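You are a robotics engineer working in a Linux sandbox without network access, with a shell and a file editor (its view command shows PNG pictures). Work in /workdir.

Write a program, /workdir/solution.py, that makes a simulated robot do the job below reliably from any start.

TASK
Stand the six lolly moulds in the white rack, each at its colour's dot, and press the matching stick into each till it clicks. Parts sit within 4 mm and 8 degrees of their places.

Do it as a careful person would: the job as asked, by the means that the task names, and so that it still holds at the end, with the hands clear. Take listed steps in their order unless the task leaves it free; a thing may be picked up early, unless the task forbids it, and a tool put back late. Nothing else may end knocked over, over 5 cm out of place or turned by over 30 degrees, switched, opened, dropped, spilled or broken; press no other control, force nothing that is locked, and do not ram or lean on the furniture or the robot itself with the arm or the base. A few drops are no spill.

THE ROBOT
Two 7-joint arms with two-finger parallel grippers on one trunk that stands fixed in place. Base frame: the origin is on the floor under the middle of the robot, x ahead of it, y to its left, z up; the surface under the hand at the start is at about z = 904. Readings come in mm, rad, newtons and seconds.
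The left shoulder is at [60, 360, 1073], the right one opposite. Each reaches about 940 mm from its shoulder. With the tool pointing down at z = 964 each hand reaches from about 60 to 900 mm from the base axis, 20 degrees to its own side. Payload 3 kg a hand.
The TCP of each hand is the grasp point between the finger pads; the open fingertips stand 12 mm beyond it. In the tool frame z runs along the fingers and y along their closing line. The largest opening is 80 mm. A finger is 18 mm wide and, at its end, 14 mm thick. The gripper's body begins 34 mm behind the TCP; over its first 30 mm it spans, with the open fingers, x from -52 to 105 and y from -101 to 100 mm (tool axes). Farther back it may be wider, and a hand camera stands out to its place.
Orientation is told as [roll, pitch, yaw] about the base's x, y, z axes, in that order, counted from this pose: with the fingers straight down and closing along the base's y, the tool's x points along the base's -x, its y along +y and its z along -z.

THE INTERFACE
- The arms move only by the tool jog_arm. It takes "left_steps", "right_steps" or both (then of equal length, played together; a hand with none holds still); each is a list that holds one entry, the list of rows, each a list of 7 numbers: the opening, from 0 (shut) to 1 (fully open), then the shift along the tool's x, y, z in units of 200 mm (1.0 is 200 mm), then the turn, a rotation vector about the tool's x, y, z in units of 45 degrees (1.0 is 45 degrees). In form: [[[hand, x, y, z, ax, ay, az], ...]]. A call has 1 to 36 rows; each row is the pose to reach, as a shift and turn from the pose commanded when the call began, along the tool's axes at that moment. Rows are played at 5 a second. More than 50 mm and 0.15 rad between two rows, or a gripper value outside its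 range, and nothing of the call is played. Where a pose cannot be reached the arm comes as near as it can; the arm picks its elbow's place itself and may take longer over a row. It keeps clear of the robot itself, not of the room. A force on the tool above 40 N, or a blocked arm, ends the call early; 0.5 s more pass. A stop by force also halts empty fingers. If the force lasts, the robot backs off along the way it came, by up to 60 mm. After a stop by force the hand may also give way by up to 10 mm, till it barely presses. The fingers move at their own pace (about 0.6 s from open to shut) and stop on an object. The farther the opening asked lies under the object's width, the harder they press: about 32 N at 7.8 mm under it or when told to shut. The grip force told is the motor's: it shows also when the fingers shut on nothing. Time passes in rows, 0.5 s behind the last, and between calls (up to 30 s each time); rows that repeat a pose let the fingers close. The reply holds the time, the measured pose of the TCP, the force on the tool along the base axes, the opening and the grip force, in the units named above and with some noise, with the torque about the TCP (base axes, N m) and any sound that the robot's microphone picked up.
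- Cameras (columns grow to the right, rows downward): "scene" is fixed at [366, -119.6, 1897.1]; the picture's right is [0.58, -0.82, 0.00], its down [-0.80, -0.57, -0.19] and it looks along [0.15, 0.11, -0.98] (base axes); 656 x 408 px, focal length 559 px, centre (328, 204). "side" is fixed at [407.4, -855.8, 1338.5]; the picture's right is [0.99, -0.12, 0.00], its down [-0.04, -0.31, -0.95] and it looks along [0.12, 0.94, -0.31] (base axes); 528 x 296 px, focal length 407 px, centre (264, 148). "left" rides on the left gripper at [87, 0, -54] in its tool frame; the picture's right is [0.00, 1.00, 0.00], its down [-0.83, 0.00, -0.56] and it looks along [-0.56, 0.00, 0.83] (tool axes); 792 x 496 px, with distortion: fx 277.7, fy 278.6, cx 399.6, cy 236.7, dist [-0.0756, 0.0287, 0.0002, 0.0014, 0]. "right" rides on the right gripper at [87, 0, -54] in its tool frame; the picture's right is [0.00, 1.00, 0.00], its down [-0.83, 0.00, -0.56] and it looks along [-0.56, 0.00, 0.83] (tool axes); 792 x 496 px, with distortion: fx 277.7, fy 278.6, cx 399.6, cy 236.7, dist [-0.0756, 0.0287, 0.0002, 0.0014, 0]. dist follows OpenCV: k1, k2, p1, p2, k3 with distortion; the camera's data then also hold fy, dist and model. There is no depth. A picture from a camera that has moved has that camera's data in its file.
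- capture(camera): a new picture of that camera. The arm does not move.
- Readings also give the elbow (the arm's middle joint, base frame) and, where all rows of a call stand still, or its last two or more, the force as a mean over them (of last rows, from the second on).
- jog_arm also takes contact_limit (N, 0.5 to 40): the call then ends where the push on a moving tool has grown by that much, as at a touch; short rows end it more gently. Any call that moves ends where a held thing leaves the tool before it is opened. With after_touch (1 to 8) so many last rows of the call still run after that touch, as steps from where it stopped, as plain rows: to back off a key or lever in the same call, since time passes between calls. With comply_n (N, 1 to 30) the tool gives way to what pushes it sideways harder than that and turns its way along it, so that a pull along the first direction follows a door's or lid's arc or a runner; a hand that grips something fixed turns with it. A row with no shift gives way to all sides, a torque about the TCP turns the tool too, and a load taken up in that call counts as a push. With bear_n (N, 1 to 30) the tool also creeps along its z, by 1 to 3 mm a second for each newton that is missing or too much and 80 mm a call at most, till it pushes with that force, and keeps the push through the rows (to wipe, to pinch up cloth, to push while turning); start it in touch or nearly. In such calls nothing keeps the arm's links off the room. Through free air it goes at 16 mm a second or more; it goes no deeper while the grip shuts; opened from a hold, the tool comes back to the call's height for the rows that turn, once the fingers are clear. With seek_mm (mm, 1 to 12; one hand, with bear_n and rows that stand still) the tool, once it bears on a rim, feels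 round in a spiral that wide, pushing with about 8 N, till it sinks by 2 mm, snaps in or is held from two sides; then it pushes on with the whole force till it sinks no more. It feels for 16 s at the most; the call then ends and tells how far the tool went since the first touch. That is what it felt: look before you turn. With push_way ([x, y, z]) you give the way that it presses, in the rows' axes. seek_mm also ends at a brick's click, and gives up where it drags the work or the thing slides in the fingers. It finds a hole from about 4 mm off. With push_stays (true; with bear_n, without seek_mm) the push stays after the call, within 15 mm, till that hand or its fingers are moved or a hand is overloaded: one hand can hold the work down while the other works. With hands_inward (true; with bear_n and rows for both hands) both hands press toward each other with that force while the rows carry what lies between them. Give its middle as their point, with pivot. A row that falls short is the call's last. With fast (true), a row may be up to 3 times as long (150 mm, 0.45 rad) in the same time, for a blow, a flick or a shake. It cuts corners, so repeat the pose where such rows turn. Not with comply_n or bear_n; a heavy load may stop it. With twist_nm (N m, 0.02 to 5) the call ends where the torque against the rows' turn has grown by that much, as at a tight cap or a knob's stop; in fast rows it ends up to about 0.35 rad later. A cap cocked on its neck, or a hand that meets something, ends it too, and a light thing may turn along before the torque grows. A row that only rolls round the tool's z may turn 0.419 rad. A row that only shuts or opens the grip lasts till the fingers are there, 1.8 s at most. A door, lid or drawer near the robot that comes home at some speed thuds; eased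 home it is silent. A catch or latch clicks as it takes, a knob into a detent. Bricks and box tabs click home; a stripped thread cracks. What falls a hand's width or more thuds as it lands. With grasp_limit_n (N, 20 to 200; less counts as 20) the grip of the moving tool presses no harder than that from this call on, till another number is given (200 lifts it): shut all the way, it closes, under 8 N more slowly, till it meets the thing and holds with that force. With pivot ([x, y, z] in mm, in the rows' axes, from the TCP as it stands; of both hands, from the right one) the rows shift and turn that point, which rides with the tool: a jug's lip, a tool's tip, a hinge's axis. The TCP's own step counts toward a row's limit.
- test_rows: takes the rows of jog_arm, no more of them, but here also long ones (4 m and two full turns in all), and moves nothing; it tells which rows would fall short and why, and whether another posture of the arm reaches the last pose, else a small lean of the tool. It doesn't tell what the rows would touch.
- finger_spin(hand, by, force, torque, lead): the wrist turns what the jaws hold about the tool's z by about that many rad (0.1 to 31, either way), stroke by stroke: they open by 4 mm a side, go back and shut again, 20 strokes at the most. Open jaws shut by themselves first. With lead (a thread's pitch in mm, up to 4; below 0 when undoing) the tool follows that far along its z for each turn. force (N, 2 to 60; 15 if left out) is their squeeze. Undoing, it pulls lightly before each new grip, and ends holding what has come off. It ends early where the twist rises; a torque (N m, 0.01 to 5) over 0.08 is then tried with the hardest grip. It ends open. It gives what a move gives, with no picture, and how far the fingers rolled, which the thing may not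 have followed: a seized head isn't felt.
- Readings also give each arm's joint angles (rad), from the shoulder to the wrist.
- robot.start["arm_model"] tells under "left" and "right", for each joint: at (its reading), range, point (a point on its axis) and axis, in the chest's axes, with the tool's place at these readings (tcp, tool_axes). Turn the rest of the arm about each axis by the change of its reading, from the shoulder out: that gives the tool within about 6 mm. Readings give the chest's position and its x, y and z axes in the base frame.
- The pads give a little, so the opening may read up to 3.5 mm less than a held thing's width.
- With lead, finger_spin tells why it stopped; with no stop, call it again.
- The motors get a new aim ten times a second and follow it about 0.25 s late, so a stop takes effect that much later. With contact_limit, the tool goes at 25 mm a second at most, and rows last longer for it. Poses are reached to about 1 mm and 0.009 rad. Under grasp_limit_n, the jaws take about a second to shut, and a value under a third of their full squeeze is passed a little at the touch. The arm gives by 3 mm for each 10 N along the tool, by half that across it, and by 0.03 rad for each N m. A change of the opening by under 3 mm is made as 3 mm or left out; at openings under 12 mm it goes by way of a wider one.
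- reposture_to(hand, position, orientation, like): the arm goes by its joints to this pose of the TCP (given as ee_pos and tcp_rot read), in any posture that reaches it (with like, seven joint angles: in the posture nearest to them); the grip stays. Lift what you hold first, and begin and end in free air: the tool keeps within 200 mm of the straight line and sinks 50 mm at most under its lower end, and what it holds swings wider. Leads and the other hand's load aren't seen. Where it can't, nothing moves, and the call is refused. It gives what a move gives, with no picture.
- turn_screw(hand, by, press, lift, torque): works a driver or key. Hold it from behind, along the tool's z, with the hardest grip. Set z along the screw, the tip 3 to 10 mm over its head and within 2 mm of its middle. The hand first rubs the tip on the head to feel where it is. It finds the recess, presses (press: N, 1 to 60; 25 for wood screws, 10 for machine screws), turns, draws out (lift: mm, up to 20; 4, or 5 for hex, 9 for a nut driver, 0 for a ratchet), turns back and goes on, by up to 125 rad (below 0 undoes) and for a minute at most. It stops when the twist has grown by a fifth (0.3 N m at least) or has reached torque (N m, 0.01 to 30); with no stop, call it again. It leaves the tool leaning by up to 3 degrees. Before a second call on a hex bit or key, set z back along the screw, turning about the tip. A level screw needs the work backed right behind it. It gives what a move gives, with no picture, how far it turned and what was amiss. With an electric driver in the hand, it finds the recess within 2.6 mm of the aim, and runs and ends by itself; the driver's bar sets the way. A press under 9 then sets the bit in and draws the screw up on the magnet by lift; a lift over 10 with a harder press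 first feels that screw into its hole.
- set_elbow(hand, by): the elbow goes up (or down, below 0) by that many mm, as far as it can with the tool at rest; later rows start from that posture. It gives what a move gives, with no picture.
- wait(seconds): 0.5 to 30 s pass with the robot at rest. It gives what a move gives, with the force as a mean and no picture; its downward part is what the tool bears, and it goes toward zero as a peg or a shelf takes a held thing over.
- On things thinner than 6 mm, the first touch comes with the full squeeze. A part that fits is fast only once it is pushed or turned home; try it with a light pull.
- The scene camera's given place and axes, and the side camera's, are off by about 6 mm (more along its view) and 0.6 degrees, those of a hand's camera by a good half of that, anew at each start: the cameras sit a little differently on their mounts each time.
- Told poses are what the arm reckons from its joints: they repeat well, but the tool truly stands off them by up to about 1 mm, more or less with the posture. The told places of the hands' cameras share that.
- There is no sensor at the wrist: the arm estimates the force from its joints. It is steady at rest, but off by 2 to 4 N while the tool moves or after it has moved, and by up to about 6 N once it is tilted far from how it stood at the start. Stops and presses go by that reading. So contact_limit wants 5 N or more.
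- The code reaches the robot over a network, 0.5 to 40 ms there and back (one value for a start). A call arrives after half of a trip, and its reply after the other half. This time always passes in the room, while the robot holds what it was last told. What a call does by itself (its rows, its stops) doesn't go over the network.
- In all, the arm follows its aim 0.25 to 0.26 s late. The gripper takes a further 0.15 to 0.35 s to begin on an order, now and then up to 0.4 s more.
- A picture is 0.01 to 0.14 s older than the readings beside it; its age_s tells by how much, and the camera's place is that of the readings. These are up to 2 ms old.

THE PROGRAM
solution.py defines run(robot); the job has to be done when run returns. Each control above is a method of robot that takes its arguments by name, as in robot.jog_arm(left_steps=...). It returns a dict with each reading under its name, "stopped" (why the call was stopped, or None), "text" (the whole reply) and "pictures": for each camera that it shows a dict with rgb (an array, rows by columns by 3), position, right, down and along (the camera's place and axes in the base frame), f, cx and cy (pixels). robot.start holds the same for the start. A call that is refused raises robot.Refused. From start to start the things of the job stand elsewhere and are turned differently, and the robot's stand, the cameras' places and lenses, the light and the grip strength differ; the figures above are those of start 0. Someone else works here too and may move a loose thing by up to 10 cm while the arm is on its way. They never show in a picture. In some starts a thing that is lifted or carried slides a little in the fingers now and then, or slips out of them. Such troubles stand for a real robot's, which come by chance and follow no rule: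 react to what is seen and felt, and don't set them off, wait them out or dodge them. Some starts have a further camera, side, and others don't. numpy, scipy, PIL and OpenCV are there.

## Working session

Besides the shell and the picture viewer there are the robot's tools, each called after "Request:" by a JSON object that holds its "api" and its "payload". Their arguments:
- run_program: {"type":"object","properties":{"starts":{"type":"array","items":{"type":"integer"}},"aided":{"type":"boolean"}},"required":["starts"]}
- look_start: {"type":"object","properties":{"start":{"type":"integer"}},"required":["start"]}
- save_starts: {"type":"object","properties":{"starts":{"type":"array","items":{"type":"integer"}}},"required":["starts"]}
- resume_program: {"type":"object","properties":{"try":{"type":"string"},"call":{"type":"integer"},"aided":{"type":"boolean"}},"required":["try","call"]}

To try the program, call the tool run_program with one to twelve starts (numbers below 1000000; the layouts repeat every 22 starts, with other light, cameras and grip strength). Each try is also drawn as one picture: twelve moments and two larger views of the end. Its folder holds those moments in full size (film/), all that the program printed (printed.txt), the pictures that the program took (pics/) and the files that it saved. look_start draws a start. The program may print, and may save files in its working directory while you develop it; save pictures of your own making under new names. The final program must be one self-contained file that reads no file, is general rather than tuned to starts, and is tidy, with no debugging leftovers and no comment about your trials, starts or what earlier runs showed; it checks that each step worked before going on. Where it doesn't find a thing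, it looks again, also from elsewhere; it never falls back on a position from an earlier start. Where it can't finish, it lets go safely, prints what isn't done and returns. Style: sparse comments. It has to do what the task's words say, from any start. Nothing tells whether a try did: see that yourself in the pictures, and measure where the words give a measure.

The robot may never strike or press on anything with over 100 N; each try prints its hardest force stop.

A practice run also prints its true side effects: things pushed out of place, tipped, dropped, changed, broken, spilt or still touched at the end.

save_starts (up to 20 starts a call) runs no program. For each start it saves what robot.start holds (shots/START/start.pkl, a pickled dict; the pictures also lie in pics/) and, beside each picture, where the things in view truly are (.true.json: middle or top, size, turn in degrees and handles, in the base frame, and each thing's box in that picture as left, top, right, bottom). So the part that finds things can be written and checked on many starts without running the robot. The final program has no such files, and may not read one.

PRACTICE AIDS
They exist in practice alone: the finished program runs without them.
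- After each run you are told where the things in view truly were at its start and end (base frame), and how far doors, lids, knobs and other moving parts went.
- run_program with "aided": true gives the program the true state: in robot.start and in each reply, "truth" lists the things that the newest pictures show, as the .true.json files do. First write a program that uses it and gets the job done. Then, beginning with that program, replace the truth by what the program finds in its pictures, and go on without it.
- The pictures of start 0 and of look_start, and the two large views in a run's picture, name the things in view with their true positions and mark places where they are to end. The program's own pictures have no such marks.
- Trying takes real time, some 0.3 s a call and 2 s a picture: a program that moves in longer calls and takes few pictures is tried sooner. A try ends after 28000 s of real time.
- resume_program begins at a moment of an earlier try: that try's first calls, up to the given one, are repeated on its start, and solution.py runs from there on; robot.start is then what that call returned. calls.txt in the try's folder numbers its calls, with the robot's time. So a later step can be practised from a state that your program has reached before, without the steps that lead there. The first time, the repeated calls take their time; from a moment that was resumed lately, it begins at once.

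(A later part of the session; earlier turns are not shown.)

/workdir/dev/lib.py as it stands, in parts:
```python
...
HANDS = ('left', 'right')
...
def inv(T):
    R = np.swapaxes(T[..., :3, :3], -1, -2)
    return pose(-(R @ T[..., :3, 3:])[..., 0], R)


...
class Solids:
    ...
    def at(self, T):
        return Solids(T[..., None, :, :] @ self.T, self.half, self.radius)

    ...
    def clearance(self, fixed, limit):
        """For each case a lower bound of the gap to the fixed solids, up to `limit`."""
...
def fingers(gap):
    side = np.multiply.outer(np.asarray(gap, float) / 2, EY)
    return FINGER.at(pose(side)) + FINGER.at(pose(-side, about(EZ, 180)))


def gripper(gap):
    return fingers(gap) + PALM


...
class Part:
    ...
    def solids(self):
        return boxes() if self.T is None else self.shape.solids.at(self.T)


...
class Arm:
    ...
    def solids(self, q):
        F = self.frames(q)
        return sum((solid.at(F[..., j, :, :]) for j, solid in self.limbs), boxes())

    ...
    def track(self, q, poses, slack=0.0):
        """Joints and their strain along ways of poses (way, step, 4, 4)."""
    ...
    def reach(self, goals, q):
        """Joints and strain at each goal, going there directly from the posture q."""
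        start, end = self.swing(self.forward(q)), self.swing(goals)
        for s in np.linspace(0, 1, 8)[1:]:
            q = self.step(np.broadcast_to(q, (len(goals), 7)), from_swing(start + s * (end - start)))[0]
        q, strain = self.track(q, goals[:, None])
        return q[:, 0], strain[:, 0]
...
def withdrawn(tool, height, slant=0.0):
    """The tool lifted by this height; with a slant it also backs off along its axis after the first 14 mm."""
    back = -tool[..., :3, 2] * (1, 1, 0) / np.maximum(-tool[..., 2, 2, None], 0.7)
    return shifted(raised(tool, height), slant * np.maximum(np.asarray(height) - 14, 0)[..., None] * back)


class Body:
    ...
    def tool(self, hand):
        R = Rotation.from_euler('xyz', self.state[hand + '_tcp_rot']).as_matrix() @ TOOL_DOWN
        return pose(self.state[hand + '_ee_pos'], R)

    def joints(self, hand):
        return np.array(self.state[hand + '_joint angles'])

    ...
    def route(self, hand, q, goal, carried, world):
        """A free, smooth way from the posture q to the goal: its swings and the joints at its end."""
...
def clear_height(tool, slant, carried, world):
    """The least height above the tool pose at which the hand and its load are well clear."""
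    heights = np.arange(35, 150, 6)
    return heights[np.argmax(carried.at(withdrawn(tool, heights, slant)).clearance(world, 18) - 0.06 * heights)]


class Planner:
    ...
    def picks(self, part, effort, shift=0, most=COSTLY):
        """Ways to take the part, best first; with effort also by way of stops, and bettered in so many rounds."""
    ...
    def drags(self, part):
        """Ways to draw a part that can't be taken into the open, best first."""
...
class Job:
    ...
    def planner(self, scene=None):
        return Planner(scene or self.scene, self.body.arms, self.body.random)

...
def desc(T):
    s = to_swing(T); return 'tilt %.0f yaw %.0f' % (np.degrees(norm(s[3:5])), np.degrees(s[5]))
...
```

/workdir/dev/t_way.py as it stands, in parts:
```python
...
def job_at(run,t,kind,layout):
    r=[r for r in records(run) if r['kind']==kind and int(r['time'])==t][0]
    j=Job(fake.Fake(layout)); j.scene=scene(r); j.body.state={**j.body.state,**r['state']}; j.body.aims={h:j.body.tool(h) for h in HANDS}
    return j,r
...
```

```bash
cd /workdir; cat src/d_arm.py src/e_motion.py; cat dev/t_way.py dev/k.py dev/k2.py
```

```text
# ---------------------------------------------------------------- arms

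def to_swing(T):
    """A tool pose as position, lean (a level rotation vector) and yaw."""
    q = Rotation.from_matrix(T[..., :3, :3].reshape(-1, 3, 3) @ TOOL_DOWN).as_quat(canonical=True)
    yaw = 2 * np.arctan2(q[:, 2], q[:, 3])
    lean = (Rotation.from_quat(q) * Rotation.from_rotvec(-yaw[:, None] * EZ)).as_rotvec()
    return np.concatenate([T[..., :3, 3], np.c_[lean[:, :2], yaw].reshape(T.shape[:-2] + (3,))], -1)


def from_swing(s):
    return pose(s[..., :3], turn(s[..., 3:] * (1, 1, 0)) @ turn(s[..., 3:] * EZ) @ TOOL_DOWN)


def limb(a, b, radius, side, width=0):
    half = np.array([width / 2, 0, norm(b - a) / 2])
    return Solids(pose((a + b + side * width) / 2, frame(b - a, side))[None], half[None], np.array([radius]))


class Arm:
    """An arm's kinematics; `track` moves the joints as little as possible, as the robot does."""

    def __init__(self, model, chest):
        self.at = np.array(model['at'])
        self.low, self.high = np.array(model['range']).T
        self.points = p = apply(chest, model['point'])
        self.axes = a = unit(model['axis']) @ chest[:3, :3].T
        self.tool = chest @ pose(model['tcp'], frame(model['tool_axes'][2], model['tool_axes'][0]))
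        self.twists = np.zeros((7, 4, 4))
        self.twists[:, :3, :3], self.twists[:, :3, 3] = np.cross(np.eye(3), a[:, None]), np.cross(p, a)
        self.side = np.sign(p[0, 1])
        flange, forearm = apply(self.tool, (0, 0, -207)), a[4] * np.sign(a[4] @ (p[3] - p[4]))
        self.limbs = ((2, limb(p[1], p[3], 68.0, a[3])), (4, limb(p[3], p[4], 62.0, a[5])),
                      (4, limb(p[4] + 170 * forearm, p[4], 48.0, -self.side * a[5], 82)),
                      (5, limb(p[4], flange, 52.0, a[5])),
                      (5, limb(flange, apply(self.tool, (0, 0, -245)), 48.0, a[5])))
        shoulder = p[0] * (1, -1, 1)
        self.keep_off = limb(shoulder - 300 * EZ, shoulder + 60 * EZ, 160.0, EX)    # round the other shoulder
        self.home = pose((330, 430 * self.side, COUNTER_HEIGHT + 290), TOOL_DOWN)
        self.rest = np.array([0, 0, 0, 2, 0, 1.4, 0])
        self.rest = self.reach(self.home[None], self.rest)[0][0]

    def frames(self, q):
        angle = (q - self.at)[..., None, None]
        F = np.eye(4) + np.sin(angle) * self.twists + (1 - np.cos(angle)) * (self.twists @ self.twists)
        for j in range(1, 7):
            F[..., j, :, :] = F[..., j - 1, :, :] @ F[..., j, :, :]
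        return F

    def forward(self, q):
        return self.frames(q)[..., 6, :, :] @ self.tool

    def solids(self, q):
        F = self.frames(q)
        return sum((solid.at(F[..., j, :, :]) for j, solid in self.limbs), boxes())

    def step(self, q, goal):
        """The joints after one step toward the goal, and the error (mm) before it."""
        F = self.frames(q)
        T = F[..., 6, :, :] @ self.tool
        axes = (F[..., :3, :3] @ self.axes[..., None])[..., 0]
        points = (F[..., :3, :3] @ self.points[..., None])[..., 0] + F[..., :3, 3]
        J = np.concatenate([np.cross(axes, T[..., None, :3, 3] - points) / 300, axes], -1)
        error = np.concatenate([(goal[..., :3, 3] - T[..., :3, 3]) / 300,
                                np.cross(T[..., :3, :3], goal[..., :3, :3], axis=-2).sum(-1) / 2], -1)
        change = J @ np.linalg.solve(np.swapaxes(J, -1, -2) @ J + 1e-3 * np.eye(6), error[..., None])
        return q + np.clip(change[..., 0], -0.5, 0.5), 300 * norm(error)

    def track(self, q, poses, slack=0.0):
        """Joints and their strain along ways of poses (way, step, 4, 4)."""
        q, joints, misses = np.broadcast_to(q, poses.shape[:-3] + (7,)), [], []
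        for k in range(poses.shape[-3]):
            for _ in range(3):
                q, miss = self.step(q, poses[..., k, :, :])
            joints.append(q)
            misses.append(miss)
        joints = np.stack(joints, -2)
        return joints, np.where(np.stack(misses, -1) < 3, self.strain(joints, slack), np.inf)

    def leeway(self, q):
        """How far each joint is from the ends of its range; a stretched elbow counts as an end."""
        leeway = np.minimum(q - self.low, self.high - q) - 0.08
        leeway[..., 3] = np.minimum(leeway[..., 3], q[..., 3] - 0.72)
        return leeway

    def strain(self, q, slack):
        leeway = self.leeway(q)
        return np.where(leeway.min(-1) > -slack, (np.maximum(1 - leeway / 0.45, 0) ** 2).sum(-1), np.inf)

    def swing(self, T):
        """The swing of a pose, with the yaw that keeps the last joint in its range."""
        s = to_swing(T)
        out = s[..., :2] - self.points[0, :2]
        middle = np.arctan2(out[..., 1], out[..., 0]) - (
            self.low[6] + self.high[6]) / 2 * np.sign(self.axes[6] @ self.tool[:3, 2])
        s[..., 5] = middle + (s[..., 5] - middle + np.pi) % (2 * np.pi) - np.pi
        return s

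    def reach(self, goals, q):
        """Joints and strain at each goal, going there directly from the posture q."""
        start, end = self.swing(self.forward(q)), self.swing(goals)
        for s in np.linspace(0, 1, 8)[1:]:
            q = self.step(np.broadcast_to(q, (len(goals), 7)), from_swing(start + s * (end - start)))[0]
        q, strain = self.track(q, goals[:, None])
        return q[:, 0], strain[:, 0]
# ---------------------------------------------------------------- moving

class Trouble(Exception):
    """A step that did not work out."""


def effort(swings):
    """Rows needed between neighbouring swings at full speed."""
    steps = np.diff(swings, axis=-2)
    return np.maximum(norm(steps[..., :3]) / 44, norm(steps[..., 3:]) / 0.13)


def curve(controls, t):
    t = np.asarray(t)[:, None]
    return np.hstack([(1 - t) ** 3, 3 * t * (1 - t) ** 2, 3 * t * t * (1 - t), t ** 3]) @ controls


def paced(swings, speed):
    """Poses for the rows along a way, starting and ending gently."""
    along = np.r_[0, np.cumsum(effort(swings) / speed + 1e-9)]
    count = int(np.ceil(along[-1] + 1.8))
    steps = np.minimum(1, 0.36 * np.minimum(np.arange(count) + 1, count - np.arange(count)) + 0.02)
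    marks = np.cumsum(steps) / steps.sum() * along[-1]
    return from_swing(np.column_stack([np.interp(marks, along, column) for column in swings.T]))


def subdivided(start, poses, length, angle):
    rows = []
    for A, B in zip([start, *poses], poses):
        rows.extend(blend(A, B, np.linspace(0, 1, int(max(np.divide(apart(A, B), (length, angle)))) + 2)[1:]))
    return np.array(rows)


def withdrawn(tool, height, slant=0.0):
    """The tool lifted by this height; with a slant it also backs off along its axis after the first 14 mm."""
    back = -tool[..., :3, 2] * (1, 1, 0) / np.maximum(-tool[..., 2, 2, None], 0.7)
    return shifted(raised(tool, height), slant * np.maximum(np.asarray(height) - 14, 0)[..., None] * back)


class Body:
    """The robot's arms and cameras."""

    def __init__(self, robot):
        self.robot, self.state = robot, robot.start
        self.mounts = {name: Mount() for name in HANDS + ('scene', 'side')}
        chest = pose(self.state['chest position'], frame(self.state['chest axes'][2], self.state['chest axes'][0]))
        self.arms = {hand: Arm(self.state['arm_model'][hand], chest) for hand in HANDS}
        self.opening = dict.fromkeys(HANDS, 80.0)
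        self.aims = {hand: self.tool(hand) for hand in HANDS}
        self.random, self.clicked = np.random.default_rng(0), False

    def tool(self, hand):
        R = Rotation.from_euler('xyz', self.state[hand + '_tcp_rot']).as_matrix() @ TOOL_DOWN
        return pose(self.state[hand + '_ee_pos'], R)

    def joints(self, hand):
        return np.array(self.state[hand + '_joint angles'])

    def gap(self, hand):
        return float(self.state[hand + '_finger_gap'])

    def push(self, hand):
        return self.state[hand + '_wrist_force'][2]

    def solids(self, hand):
        return self.arms[hand].solids(self.joints(hand)) + gripper(self.gap(hand)).at(self.tool(hand))

    def view(self, camera, picture):
        robot = sum((self.solids(hand) for hand in HANDS if hand != camera), boxes())
        return View(camera, picture, self.mounts[camera], robot, self.gap(camera) if camera in HANDS else 0)

    def look(self, camera):
        view = self.view(camera, self.robot.capture(camera=camera)['pictures'][camera])
        if camera in HANDS:
            self.aims[camera] = view.tool
        return view

    def play(self, hand, poses, opening=None, **options):
        """Go through the poses; returns why the move stopped early, if it did."""
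        if opening is not None:
            self.opening[hand] = float(np.clip(opening, 0, 80))
        poses = subdivided(self.aims[hand], poses, 49, 0.147)
        for rows in np.array_split(poses, -(-len(poses) // 36)):
            steps = inv(self.aims[hand]) @ rows
            steps = np.c_[np.full(len(rows), self.opening[hand] / 80), steps[:, :3, 3] / 200,
                          rotvec(steps[:, :3, :3]) / (np.pi / 4)]
            try:
                self.state = self.robot.jog_arm(**{hand + '_steps': [steps.tolist()]}, **options)
            except self.robot.Refused as refusal:
                raise Trouble('a move was refused: %s' % refusal)
            self.clicked |= any(sound in str(self.state.get('heard')) for sound in ('click', 'snap'))
            trace(self, hand, rows, options)  #D
            distance, angle = apart(self.tool(hand), rows[-1])
            followed = (distance < 12 and angle < 0.05) or self.push(hand) > 12
            self.aims[hand] = rows[-1] if followed and not self.state['stopped'] else self.tool(hand)
            if 'left the tool' in str(self.state['stopped']):
                raise Trouble('the %s hand has lost its load' % hand)
            if self.state['stopped']:
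                return self.state['stopped']
        return None

    def creep(self, hand, poses, force):
        """Go slowly from pose to pose, up to a touch of this force; gives the height left to go."""
        self.play(hand, subdivided(self.aims[hand], poses, 8, 0.08), contact_limit=force)
        return (self.tool(hand) - poses[-1])[2, 3]

    def descend(self, hand, goal, force, slant=0.0, hop=0.0):
        """Hop up a little if asked, line up over the goal and sink to it."""
        start = raised(self.aims[hand], hop)
        drop = start[2, 3] - goal[2, 3]
        way = withdrawn(goal, np.array([drop, 14, 0] if slant else [drop, 0]), slant)
        return self.creep(hand, [start, *way] if hop else way, force)

    def rise(self, hand, height, slant=0.0, speed=0.3):
        way = to_swing(withdrawn(self.aims[hand], np.linspace(0, height, 30), slant))
        self.follow(hand, way, speed)

    def grip(self, hand, opening):
        self.play(hand, self.aims[hand][None], opening)

    def straighten(self, hand, carried, world):
        """The elbow creeps round with every move; bring it back if the way there is free."""
        arm, q, T = self.arms[hand], self.joints(hand), self.aims[hand]
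        (ideal,), (strain,) = arm.reach(T[None], arm.rest)
        if np.isfinite(strain) and np.abs(ideal - q).max() > 0.4:
            joints = np.linspace(q, ideal, 15)
            tools = arm.forward(joints)
            room = np.minimum(carried.at(tools).clearance(world, 70), arm.solids(joints).clearance(world, 70))
            sway = apart(tools[0], tools)[0].max()
            trace_posture(self, hand, ideal, room.min(), sway)  #D
            if room.min() > min(6 + sway / 2, max(25, sway / 2.5)):
                angles = Rotation.from_matrix(T[:3, :3] @ TOOL_DOWN).as_euler('xyz')
                with contextlib.suppress(self.robot.Refused):
                    self.state = self.robot.reposture_to(hand=hand, position=T[:3, 3].tolist(),
                                                         orientation=angles.tolist(), like=ideal.tolist())
                    trace(self, hand, T[None], self.joints(hand) - ideal)  #D
                    if self.state['stopped']:
                        raise Trouble('the %s arm was stopped: %s' % (hand, self.state['stopped']))

    def route(self, hand, q, goal, carried, world):
        """A free, smooth way from the posture q to the goal: its swings and the joints at its end."""
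        arm = self.arms[hand]
        start, end = arm.swing(arm.forward(q)), arm.swing(goal)
        for count, spread in ((40, 1.0), (160, 1.8)):
            ends = np.tile(end, (count, 1))
            ends[count * 3 // 4:, 5] -= 2 * np.pi * np.sign(end[5] - start[5]) * (abs(end[5] - start[5]) > 1.5)
            controls = start + np.linspace(0, 1, 4)[:, None] * (ends - start)[:, None]
            inner, chance = controls[1:, 1:3], self.random.random((6, count - 1, 2))
            inner[..., :3] += (np.stack([start, end])[:, :3] - inner[..., :3]) * chance[0, ..., None]
            inner[..., 3:] += (np.stack([start, end])[:, 3:] - inner[..., 3:]) * (chance[1, ..., None] * 2 - 1)
            inner[..., 0] -= 150 * spread * chance[2] ** 2
            inner[..., 1] += 50 * spread * (chance[3] - chance[4])
            inner[..., 2] += 110 * spread * (chance[5] - 0.1)
            length = effort(curve(controls, np.linspace(0, 1, 20))).sum(-1)
            swings = curve(controls, np.linspace(0, 1, int(np.clip(2 * length[0], 12, 60))))
            poses = from_swing(swings)
            joints, strain = arm.track(q, poses, slack=max(0, 0.02 - arm.leeway(q).min()))
            strain[:, :2] = np.minimum(strain[:, :2], 2)
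            cost = length + 4 * strain.max(1) + 4 * strain[:, -1]
            good = np.isfinite(cost)
            if good.any():
                room = np.minimum(carried.at(poses[good]).clearance(world, 30),
                                  arm.solids(joints[good]).clearance(world, 30))
                least = np.minimum(8, np.minimum(room[:, 0], np.maximum(room[:, -1], 3)) - 1)
                cost[good] += np.where(room.min(1) > least, 25 * ((1 - room / 30) ** 2).mean(1)
                                       + 25 * (1 - room.min(1) / 30), np.inf)
                best = cost.argmin()
                if np.isfinite(cost[best]):
                    return curve(controls[best], np.linspace(0, 1, 80)), joints[best, -1]
        return None

    def follow(self, hand, way, speed, opening=None):
        poses = paced(way, speed)
        stopped = self.play(hand, poses, opening)
        distance, angle = apart(self.tool(hand), poses[-1])
        if stopped or distance > 8 or angle > 0.06:
            raise Trouble('the %s hand did not arrive%s' % (hand, ': ' + stopped if stopped else ''))


from k import *
import fake
np.set_printoptions(precision=1,suppress=True,linewidth=200)
def job_at(run,t,kind,layout):
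    r=[r for r in records(run) if r['kind']==kind and int(r['time'])==t][0]
    j=Job(fake.Fake(layout)); j.scene=scene(r); j.body.state={**j.body.state,**r['state']}; j.body.aims={h:j.body.tool(h) for h in HANDS}
    return j,r
if __name__=='__main__':
    j,r=job_at('014_start34',416,'hand',12); part=j.scene.parts[r['part']]; hand='right'
    load=Load(part,hand,inv(r['T'])@j.body.tool(hand),r['load'][2]); world=j.world(hand)
    print('start room',carried(load,4).at(j.body.tool(hand)).clearance(world,30), j.body.arms[hand].solids(j.body.joints(hand)).clearance(world,30))
    for put in j.planner().puts(*load,True)[:14]:
        h=clear_height(put.tool,0,carried(load,4),world); P=raised(put.tool,np.array([h,14,0]))
        way=j.body.route(hand,j.body.joints(hand),P[0],carried(load,4),world)
        print('%.1f'%put.cost,put.final,desc(put.tool),put.tool[:3,3],h,carried(load,4).at(P[0]).clearance(world,30),way is not None, way is not None and j.body.arms[hand].track(way[1],P[None])[1])
"""Replay of kept records."""
import sys; sys.path.insert(0,'/workdir/dev')
from lib import *
import glob
from geo import tile
def records(run):
    f=open(glob.glob(f'/workdir/runs/{run}*/kept.pkl')[0] if '_' not in run else f'/workdir/runs/{run}/kept.pkl','rb'); out=[]
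    while True:
        try: out.append(pickle.load(f))
        except EOFError: return out
def views(r):
    out=[]
    for d in r['views']:
        m=Mount(); m.offset,m.white=d['offset'],d['white']
        v=View.__new__(View); v.name,v.mount,v.gap,v.told,v.focal,v.centre,v.dist=d['name'],m,d['gap'],d['told'],d['focal'],d['centre'],d['dist']
        v.rgb=np.ascontiguousarray(cv2.imdecode(d['jpg'],1)[...,::-1]); v.size=np.array(v.rgb.shape[1::-1]); v.tool=v.told@inv(CAMERA_MOUNT); v.robot=Solids(*d['robot']); out.append(v)
    return out
def scene(r):
    sc=Scene(r['rack']); sc.kitchen,sc.slots,sc.board=r['kitchen'],r['slots'],r.get('board',r['kitchen'])
    for p,T in zip(sc.parts,r['parts']): p.T=T
    return sc
def crop(v,sc,part,Ts,size=420,mm=75):
    P=Ts[0][:3,3]; c=v.project(P); rr=mm*v.focal[0]/norm(v.local(P)); k=size/2/rr
    M=np.array([[k,0,-(c[0]-rr)*k],[0,k,-(c[1]-rr)*k]])
    im=cv2.warpAffine(np.ascontiguousarray(v.rgb[...,::-1]),M,(size,size),flags=cv2.INTER_CUBIC)
    for T,col in zip(Ts,((255,255,255),(0,255,0),(255,0,255))):
        p,_=outline(v,part.shape.pieces,T,3); sh=v.shows(p,sc.obstacles(part))
        for q,s in zip(v.project(p),sh): cv2.circle(im,tuple(np.round(M[:,:2]@q+M[:,2]).astype(int)),1 if s else 0,col,-1)
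    return im
if __name__=='__main__':
    R=records(sys.argv[1]); ims=[]
    for t in sys.argv[2:]:
        for r in R:
            if int(r['time'])==int(t) and r['part'] is not None:
                sc=scene(r); v=views(r)[0]; im=crop(v,sc,sc.parts[r['part']],[r['T']]); cv2.putText(im,t+' '+r['kind'],(5,15),0,.5,(0,255,255),1); ims.append(im)
    cv2.imwrite('/workdir/v/a.png',tile(ims,min(3,len(ims))))
"""in-hand overlays: white = fit, green = previous hold"""
from k import *
ims=[]
for a in sys.argv[1:]:
    run,ts=a.split(':'); R=records(run)
    for t in ts.split(','):
        for i,r in enumerate(R):
            if int(r['time'])==int(t) and r['kind'] in('hand','hover'):
                sc=scene(r); v=views(r)[0]; p=sc.parts[r['part']]
                prev=v.tool@inv(r['load'][1]) if r['kind']=='hand' else p.T
                im=crop(v,sc,p,[r['T'],prev],mm=60); cv2.putText(im,run[-2:]+' '+t+' '+r['kind'],(5,15),0,.5,(0,255,255),1); ims.append(im)
cv2.imwrite('/workdir/v/a.png',tile(ims,min(3,len(ims))))
```

```bash
cd /workdir; export OMP_NUM_THREADS=1; bash dev/build.sh; cd dev; python k2.py 029_start1017:65,448; sed -n 1,60p ../src/z_debug.py; cat ../src/c_wparts.py
```

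```text
import pickle, time
np.set_printoptions(precision=1, suppress=True, linewidth=200)
LOG, KEPT, T0, TROUBLES = [], [], time.time(), []
def note(job, *a):
    line = '%d %s' % (job.body.state['time'], ' '.join(str(x) for x in a))
    LOG.append(line)
    open('log.txt', 'a').write(line + '\n')
def trace(body, hand, rows, options):
    s = body.state
    body.calls = getattr(body, 'calls', 0) + 1
    open('log.txt', 'a').write('      . %.1f %s n%d %s e%s F%s g%.1f %s %s\n' % (s['time'], hand[0], len(rows), rows[-1][:3, 3].round(), (body.tool(hand) - rows[-1])[:3, 3], np.array(s[hand + '_wrist_force']), body.gap(hand), (s['stopped'] or '')[:90] + ' '.join('!!' + l[:160] for l in s.get('text', '').split('\n') if 'leant' in l or 'reach' in l), s.get('heard') or ('' if isinstance(options, dict) else np.abs(options).max().round(2))))
def trace_posture(body, hand, ideal, room, sway):
    open('log.txt', 'a').write('      . drift %.2f room %.0f sway %.0f\n' % (np.abs(ideal - body.joints(hand)).max(), room, sway))
def desc(T):
    s = to_swing(T); return 'tilt %.0f yaw %.0f' % (np.degrees(norm(s[3:5])), np.degrees(s[5]))
def offset(A, B):
    return np.r_[B[:3, 3] - A[:3, 3], np.degrees(rotvec(B[:3, :3] @ A[:3, :3].T))]
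def keep(job, kind, views, part=None, T=None):
    sc = job.scene
    rec = dict(kind=kind, time=job.body.state['time'], part=part and sc.parts.index(part), T=T, rack=sc.rack, kitchen=sc.kitchen, board=sc.board, slots=sc.slots,
               parts=[p.T for p in sc.parts], load=job.load and (job.load.hand, job.load.hold, job.load.width),
               truth=TRUTH.copy(), state={k: v for k, v in job.body.state.items() if k not in ('pictures', 'text', 'arm_model')},
               views=[] if kind == 'check' else [dict(name=v.name, jpg=cv2.imencode('.png', v.rgb)[1] if False else cv2.imencode('.jpg', v.rgb[..., ::-1], [cv2.IMWRITE_JPEG_QUALITY, 97, cv2.IMWRITE_JPEG_SAMPLING_FACTOR, 0x111111])[1], gap=v.gap, told=v.told, focal=v.focal, centre=v.centre, dist=v.dist,
                           offset=v.mount.offset, white=v.mount.white, robot=(v.robot.T, v.robot.half, v.robot.radius)) for v in views])
    if part is not None and part.name in TRUTH and kind != 'check':
        t = TRUTH[part.name]; open('log.txt', 'a').write('        true err %s tilt %.0f/%s\n' % (T[:3, 3] - t['centre'], np.degrees(np.arccos(np.clip(T[2, 2], -1, 1))), t.get('tilt')))
    with open('kept.pkl', 'ab') as f: pickle.dump(rec, f)
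def DEBUG_STOP(job):
    TROUBLES.append(1); return len(TROUBLES) >= MAXT
def finish(job):
    print('sim %d real %d cpu %d' % (job.body.state['time'], time.time() - T0, time.process_time()))
MAXT = 12
TRUTH = {}
_run = run
def run(robot):
    class Spy:
        def __getattr__(self, name): return getattr(robot, name)
        def capture(self, camera):
            r = robot.capture(camera=camera)
            for t in r.get('truth', []): TRUTH[t['name'].replace('lolly ', '')] = t
            return r
    _run(Spy())
# ---------------------------------------------------------------- the parts

VOXEL = 4.0
FREE, LEVEL = (30, 30, 30, 0.5, 0.5, 0.5), (5, 5, 0.3, 0.005, 0.005, 0.2)


def colour_clouds(views, solids, points):
    """For each colour, the points that have it in nearly all pictures which show them."""
    labels = np.full((len(views), len(points)), -1, np.int8)
    for view, row in zip(views, labels):
        tints = np.stack([cv2.dilate(tint, np.ones((2, 2))) for tint in view.tints])
        pixels = view.project(points)
        seen = view.inside(pixels)
        column, line = np.round(pixels[seen]).astype(int).T
        row[seen] = np.where(tints.max(0) > 0.5, tints.argmax(0), 6)[line, column]
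    hits = np.stack([(labels == colour).sum(0) for colour in range(6)])
    some = np.flatnonzero(hits.max(0) >= 2)
    some = some[solids.distance(points[some]) > 1]
    labels, points = labels[:, some], points[some]
    for view, row in zip(views, labels):
        row[~view.shows(points, solids)] = -1
    clouds = []
    for colour in range(6):
        hit = (labels == colour).sum(0)
        miss = (labels == 6).sum(0) + 0.3 * ((labels >= 0) & (labels < 6) & (labels != colour)).sum(0)
        evidence = hit / (hit + 2 * miss + 0.7)
        clouds.append((points[(evidence > 0.5) & (hit >= 2)], evidence[(evidence > 0.5) & (hit >= 2)]))
    return clouds


def heaps(points, evidence):
    """The connected heaps among grid points, strongest first."""
    if not len(points):
        return []
    cells = np.round((points - points.min(0)) / VOXEL).astype(int)
    filled = np.zeros(cells.max(0) + 1, bool)
    filled[tuple(cells.T)] = True
    label = ndimage.label(filled, np.ones((3, 3, 3)))[0][tuple(cells.T)]
    mass = np.bincount(label, evidence - 0.45)
    return [(points[label == k], evidence[label == k]) for k in np.argsort(-mass)[:4] if mass[k] > 10]


def guesses(shape, points, evidence):
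    """Unlike poses in which the shape fills the heap and leaves little of it around."""
    weights = (evidence - 0.45) ** 2
    middle = np.average(points, 0, weights)
    corner = np.round((middle - points[0]) / VOXEL) * VOXEL + points[0] - 30 * VOXEL
    cells = np.round((points - corner) / VOXEL).astype(int)
    within = ((cells >= 0) & (cells <= 60)).all(1)
    volume = np.zeros((61, 61, 61), np.float32)
    volume[tuple(cells[within].T)] = evidence[within] ** 2
    strides, shifts = np.array([61 * 61, 61, 1]), grid(*[np.arange(-3, 4)] * 3).reshape(-1, 3)
    shifts = shifts[norm(shifts) < 3.5]
    long = np.linalg.eigh(np.cov(points.T, aweights=weights))[1][:, 2]
    ways = unit(np.random.default_rng(0).normal(size=(260, 3)))
    ways = np.vstack([ways[np.abs(ways @ long) > 0.8], long, -long])
    leaning = (frame(ways, (0.6, 0.8, 0.01))[:, None] @ about(EZ, np.arange(0, 180, 22.5))).reshape(-1, 3, 3)
    for R in (leaning, shape.lying(slice(None), 10)):
        score = 0
        for probes, sign in ((shape.core, 1), (shape.shell, -1)):
            cells = np.round((probes - shape.core.mean(0)) @ R.transpose(0, 2, 1) / VOXEL).astype(int) + 30
            score = score + sign * volume.ravel()[(cells @ strides)[..., None] + shifts @ strides].mean(1)
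        poses = pose(corner + (30 + shifts[score.argmax(1)]) * VOXEL - R @ shape.core.mean(0), R)
        score = score.max(1)
        for _ in range(3):
            best = poses[score.argmax()]
            score[(R[:, :, 2] @ best[:3, 2] > 0.85) & (np.abs(R[:, :, 0] @ best[:3, 0]) > 0.8)] = -9
            yield best


def near_rim(view, T):
    """The edge behind which a close camera looks into the dark of a mould."""
    ends = apply(T, [(0, 0, 40), (0, 0, -40)])
    toward = view.pose[:3, 3] - ends[0]
    if norm(toward) > 170 or unit(toward) @ T[:3, 2] < 0.15:
        return np.zeros((0, 3)), np.zeros((0, 2))
    points, normals = outline(view, [MOUTH], T, 2)
    near = normals @ unit(np.diff(view.project(ends), axis=0)[0]) > 0.6
    return points[near], normals[near]


def best_of(fits):
    return max(fits, key=lambda fit: fit.agreement, default=Fit(None, 0.0, 0))


class Part:
    def __init__(self, shape, colour):
        self.shape, self.colour, self.name = shape, colour, '%s %s' % (COLOURS[colour], shape.name)
        self.T, self.clicked, self.doubted, self.tries = None, False, False, 0
        self.detours = []   # holds that have led to a stop instead of the goal

    def solids(self):
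        return boxes() if self.T is None else self.shape.solids.at(self.T)


class Scene:
    """What is known of the counter and the things on it."""

    def __init__(self, rack):
        self.anchor(rack)
        self.slots = None   # for each colour its slot in the rack
        self.snags = []     # tool poses at which something went wrong
        self.parts = [Part(shape, colour) for shape in (MOULD, STICK) for colour in range(6)]

    def anchor(self, rack):
        self.rack = rack
        self.kitchen = self.board = rack @ inv(RACK_ON_BOARD)

    def partner(self, part):
        return self.parts[self.parts.index(part) - 6]

    def surfaces(self):
        return (COUNTER + SCALE).at(self.kitchen) + BOARD.at(self.board)

    def things(self, without=None):
        return sum((part.solids() for part in self.parts if part is not without),
                   NEIGHBOURS.at(self.kitchen) + HOLDERS.at(self.board))

    def obstacles(self, without=None):
        return self.things(without) + RACK.at(self.rack)

    def goal(self, part):
        return self.rack @ pose((0, SLOT_Y[self.slots[part.colour]], part.shape.height), about(EZ, 90))

    def in_place(self, part, slack=1.0):
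        if part.T is None:
            return False
        distance, angle = apart(self.goal(part), np.stack([part.T, part.T @ HALF_TURN]))
        return distance[0] < 4 * slack and angle.min() < np.radians(8) * slack

    def socketed(self, part):
        """Whether the part stands in a holder or in the rack, where it jams if it is turned."""
        sockets = HOLDERS.at(self.board) + RACK.at(self.rack)
        return part.T[2, 2] > 0.97 and sockets.distance(apply(part.T, [(0, 0, -34)]))[0] < 3

    def done(self, part):
        return self.in_place(part) and (part.shape is MOULD or part.clicked)

    def study_rack(self, views):
        """Measure the cameras on the rack, and read its dots."""
        rack = find_rack(views)
        if rack is not None and apart(rack, self.rack)[0] > 25:
            self.anchor(rack)
        self.anchor(calibrate(views, self.rack, self.things()))
        balance_white(views, self.rack, self.things())
        self.slots = read_dots(views, self.rack, self.things())

    def follow_rack(self, views, start=None, reaches=(5, 3, 1.5, 1)):
        """False if the rack is not where it should show. A look from above also updates its pose and its parts'."""
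        start, solids = self.rack if start is None else start, self.things()
        fit = refine(lambda T, reach: [edges for view in views for edges in rack_edges(view, T, solids, reach)],
                     start, (reaches[0], reaches[0], 0.01, 1e-4, 1e-4, reaches[0] / 200), start, reaches)
        eyes = apply(inv(start), [view.pose[:3, 3] for view in views]) - (0, 0, RACK_TOP)
        if fit.agreement > 0.4 and fit.seen > 40 and (eyes[:, 2] > 1.2 * np.abs(eyes[:, 0])).any():
            for part in filter(self.in_place, self.parts):
                part.T = fit.T @ inv(self.rack) @ part.T
            self.rack = fit.T
            if apart(self.board @ RACK_ON_BOARD, self.rack)[0] > 12:
                self.board = self.rack @ inv(RACK_ON_BOARD)
        return fit.agreement > 0.25 or fit.seen < 80

    def fit(self, part, T, views, spread=FREE, axes=None, reaches=(6, 4, 2, 2)):
        solids, alike = self.obstacles(part), self.partner(part).solids()

        def edges_at(now, reach):
            found = []
            for view in views:
                eye = view.pose[:3, 3]
                lines = [(*outline(view, part.shape.pieces, now, 4), view.tints[part.colour], 16)]
                if part.shape is MOULD:
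                    lines.append((*near_rim(view, now), view.darkness, 0))
                for points, normals, belongs, run in lines:
                    shown = view.shows(points, solids) & ~alike.hide(eye, 2 * points - eye)
                    if shown.sum() >= 6:
                        found.append(Edges(view, points[shown], normals[shown], belongs, reach, run))
            return found

        return refine(edges_at, T, spread, pose(T[:3, 3]) if axes is None else axes, reaches)

    def missing(self, part, views):
        """Whether the pictures show the part's place without its colour."""
        points, solids, tints = apply(part.T, part.shape.core), self.obstacles(part).grown(5), []
        for view in views:
            pixels = view.project(points)
            tints.extend(sample(view.tints[part.colour], pixels)[view.shows(points, solids) & view.inside(pixels, 30)])
        return len(tints) > 40 and np.mean(tints) < 0.04

    def measure(self, part, view):
        """The part's pose from one close picture; it may have shifted or turned, or lie the other way round."""
        spread, R = (3, 3, 0.5, 0.012, 0.012, 0.08), part.T[:3, :3]
        best = self.fit(part, part.T, [view], spread, reaches=(4, 3, 2, 1.5))
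        turns = np.array([*(about(EZ, [-18, 0, 18, 180]) @ R), R @ about(EX, 180)])
        starts = pose(part.T[:3, 3] + grid([-9, 0, 9], [-9, 0, 9], [0]).reshape(-1, 1, 3), turns).reshape(-1, 4, 4)
        moved = best_of(self.fit(part, T, [view], spread) for T in starts if best.agreement < 0.62)
        return self.settled(part, moved, [view]) if moved.agreement > best.agreement + 0.14 else best

    def in_hand(self, part, T, view, play):
        """The pose of the held part. A slide or a turn needs clear evidence, above all if the part is seen end-on."""
        def fit(start, shift, angle):
            return self.fit(part, start, [view], (shift, 0.4, shift, 0.01 + play / 2, angle, 0.01 + play), view.tool,
                            (2 * shift + 1, shift + 1, 2, 1.5))

        down = unit(view.tool[:3, :3] @ (-view.tool[2, :3] * (1, 0, 1)) + 1e-6)
        best = fit(T, 1 + 10 * play, 0.01 + play)
        end_on = abs(unit(view.pose[:3, 3] - T[:3, 3]) @ T[:3, 2]) > 0.9
        slides = [0], (5, 11, 17, 23, 30), 0.1, 0.7
        turns = (-45, -30, -16, -7, 7, 16, 30, 45), (0, 9, 19), 0.17 - play, 0.5 + 2.5 * play
        for angles, drops, margin, doubt in (slides, turns):
            if best.agreement < (0.28 if end_on else doubt):
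                turned = view.tool @ pose(R=about(EY, angles)) @ inv(view.tool) @ T
                found = best_of(fit(shifted(start, drop * down), 3, 0.01 if len(angles) == 1 else 0.08)
                                for start in turned for drop in drops)
                best = found if found.agreement > best.agreement + margin else best
        return best

    def settled(self, part, fit, views):
        """The fit, bettered by letting the part rest as it would on a level surface, if the pictures agree."""
        ups = part.shape.ups(fit.T)
        up = ups[ups[:, 2].argmax()]
        if up[2] < np.cos(np.radians(12)):
            return fit
        T = pose(fit.T[:3, 3], turn(np.cross(up, EZ)) @ fit.T[:3, :3])
        gap = self.surfaces().distance(apply(T, part.shape.corners)).min()
        lands = gap < (3.5 if T[2, 2] > 0.9 else 10)
        resting = self.fit(part, raised(T, -gap * lands), views, LEVEL[:2] + (0.3 if lands else 3,) + LEVEL[3:])
        return resting if resting.agreement > fit.agreement - (0.12 if gap < -1.5 else 0.04) else fit

    def plausible(self, part, fit):
        if fit.agreement < 0.4 or fit.seen < 30:
            return False
        corners, partner = apply(fit.T, part.shape.corners), self.partner(part)
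        sunk = -NEIGHBOURS.at(self.kitchen).distance(apply(fit.T, part.shape.core)).min()
        borne = (self.surfaces() + self.obstacles(part)).distance(corners).min() < 8
        return borne and sunk < 10 and (partner.T is None or norm(partner.T[:3, 3] - fit.T[:3, 3]) > 18)

    def search(self, part, heap, views):
        best = best_of(self.fit(part, T, views, reaches=(9, 7, 4, 2)) for T in guesses(part.shape, *heap))
        if best.agreement < 0.25:
            return best
        turns = np.array([np.eye(3), about(EX, 180), about(EZ, 45), about(EZ, 90), about(EZ, 135)])
        return self.settled(part, best_of(self.fit(part, T, views) for T in best.T @ pose(R=turns)), views)

    def locate(self, views):
        """Confirm the parts whose poses are known, and search for the others."""
        self.confirm(views, 0.45)
        if all(part.T is not None for part in self.parts):
            return
        points = grid(np.arange(-380, 300, VOXEL), np.arange(-440, 440, VOXEL), np.arange(3, 145, VOXEL))
        clouds = colour_clouds(views, self.obstacles(), points.reshape(-1, 3) + self.kitchen[:3, 3])
        for least in (0.55, 0.4):
            for part in self.parts:
                if part.T is None:
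                    points, evidence = clouds[part.colour]
                    free = (self.obstacles() + self.partner(part).solids().grown(4)).distance(points) > 1
                    fits = (self.search(part, heap, views) for heap in heaps(points[free], evidence[free]))
                    best = best_of(fit for fit in fits if self.plausible(part, fit))
                    part.T = best.T if best.agreement > least else None
        self.confirm(views, 0.35)

    def confirm(self, views, least):
        for part in self.parts[::-1]:
            if part.shape is MOULD and self.in_place(self.partner(part), 3):
                part.T = self.goal(part)
            elif part.T is not None:
                fit = self.settled(part, self.fit(part, part.T, views, (8, 8, 8, 0.2, 0.2, 0.2)), views)
                part.T = fit.T if fit.agreement > least else None
                if part.shape is MOULD and self.in_place(part, 1.5):
                    part.T = self.goal(part)
            part.clicked &= self.in_place(part)
```

View /workdir/runs/029_start1017/film.png

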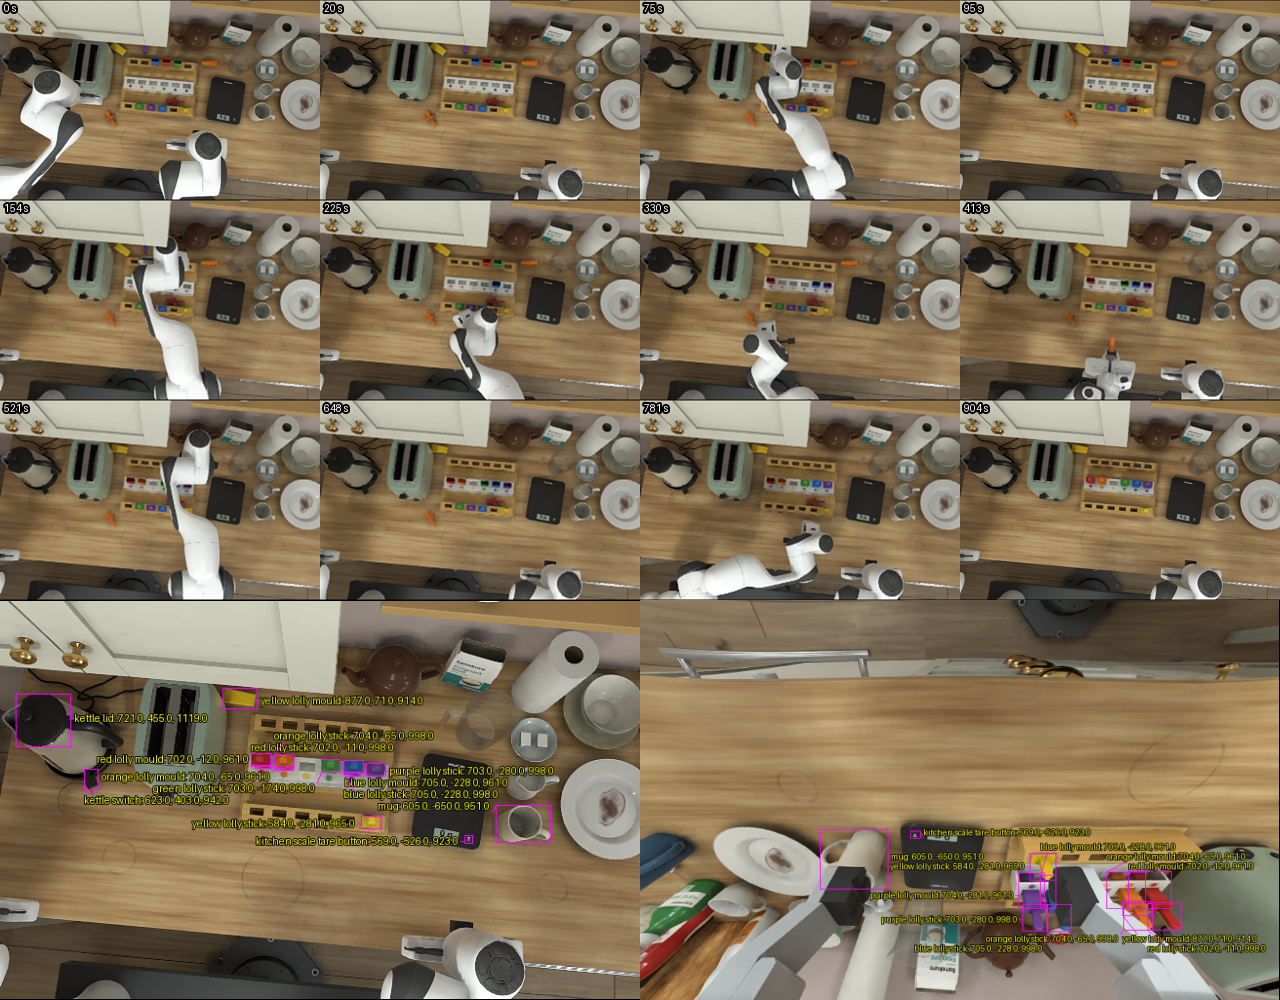

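```bash
cd /workdir/dev; export OMP_NUM_THREADS=1; cat > t_dr.py <<'E'
from t_way import *
import time
run=sys.argv[1]; t=int(sys.argv[2]); k=int(sys.argv[3]); lay=int(sys.argv[4])
j,r=job_at(run,t,'survey',lay)
sc=j.scene; part=sc.parts[k]
print('part in kitchen', (inv(sc.kitchen)@part.T)[:3,3], (inv(sc.kitchen)@part.T)[:3,2], part.T[:3,3])
print({h:(j.body.tool(h)[:3,3],j.body.joints(h)) for h in HANDS})
pl=j.planner()
t0=time.time(); P=pl.picks(part,40,most=400); print('picks',[(p.hand,round(p.cost,1),desc(p.tool)) for p in P[:5]],time.time()-t0)
t0=time.time(); D=pl.drags(part); print(time.time()-t0,len(D))
for d in D[:25]:
    hand=d.hand
    if hand!='right':
        pass
    world=j.world(hand)
    height=clear_height(d.tool,d.slant,gripper(0),world)
    way=withdrawn(d.tool,np.array([height,14,0]),d.slant)
    arm=j.body.arms[hand]
    w=j.body.route(hand,j.body.joints(hand),way[0],gripper(0)+fingers(80),world)
    w2=j.body.route(hand,arm.rest,way[0],gripper(0),world)
    q,s=arm.reach(way[:1],arm.rest)
    print('%.1f'%d.cost,hand,desc(d.tool),d.shift,'h',height,'room',gripper(0).at(way[0]).clearance(world,30).round(1),(gripper(0)+fingers(80)).at(way[0]).clearance(world,30).round(1),arm.solids(q).clearance(world,30),'strain',s,w is not None,w2 is not None, w is not None and arm.track(w[1],way[None])[1])
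E
python t_dr.py 029_start1017 489 2 5
```

```text
part in kitchen [177.9 214.6  10. ] [0.1 1.  0. ] [878.4  70.2 915. ]
{'left': (array([ 330.7,  430. , 1193.2]), array([-0.1, -0.9, -0.1,  2.5, -0.1,  1.5, -0.2])), 'right': (array([ 766.3, -273.8, 1117.2]), array([-0.3,  0.6,  0.6,  1.2, -0.3,  1.4, -1.1]))}
picks [] 9.078236818313599
8.221793413162231 1
447.1 right tilt 47 yaw 16 [-13.  -48.3  -0. ] h 35 room 16.0 16.0 [30.] strain [0.2] True True [[0.1 0.8 0.8]]
```

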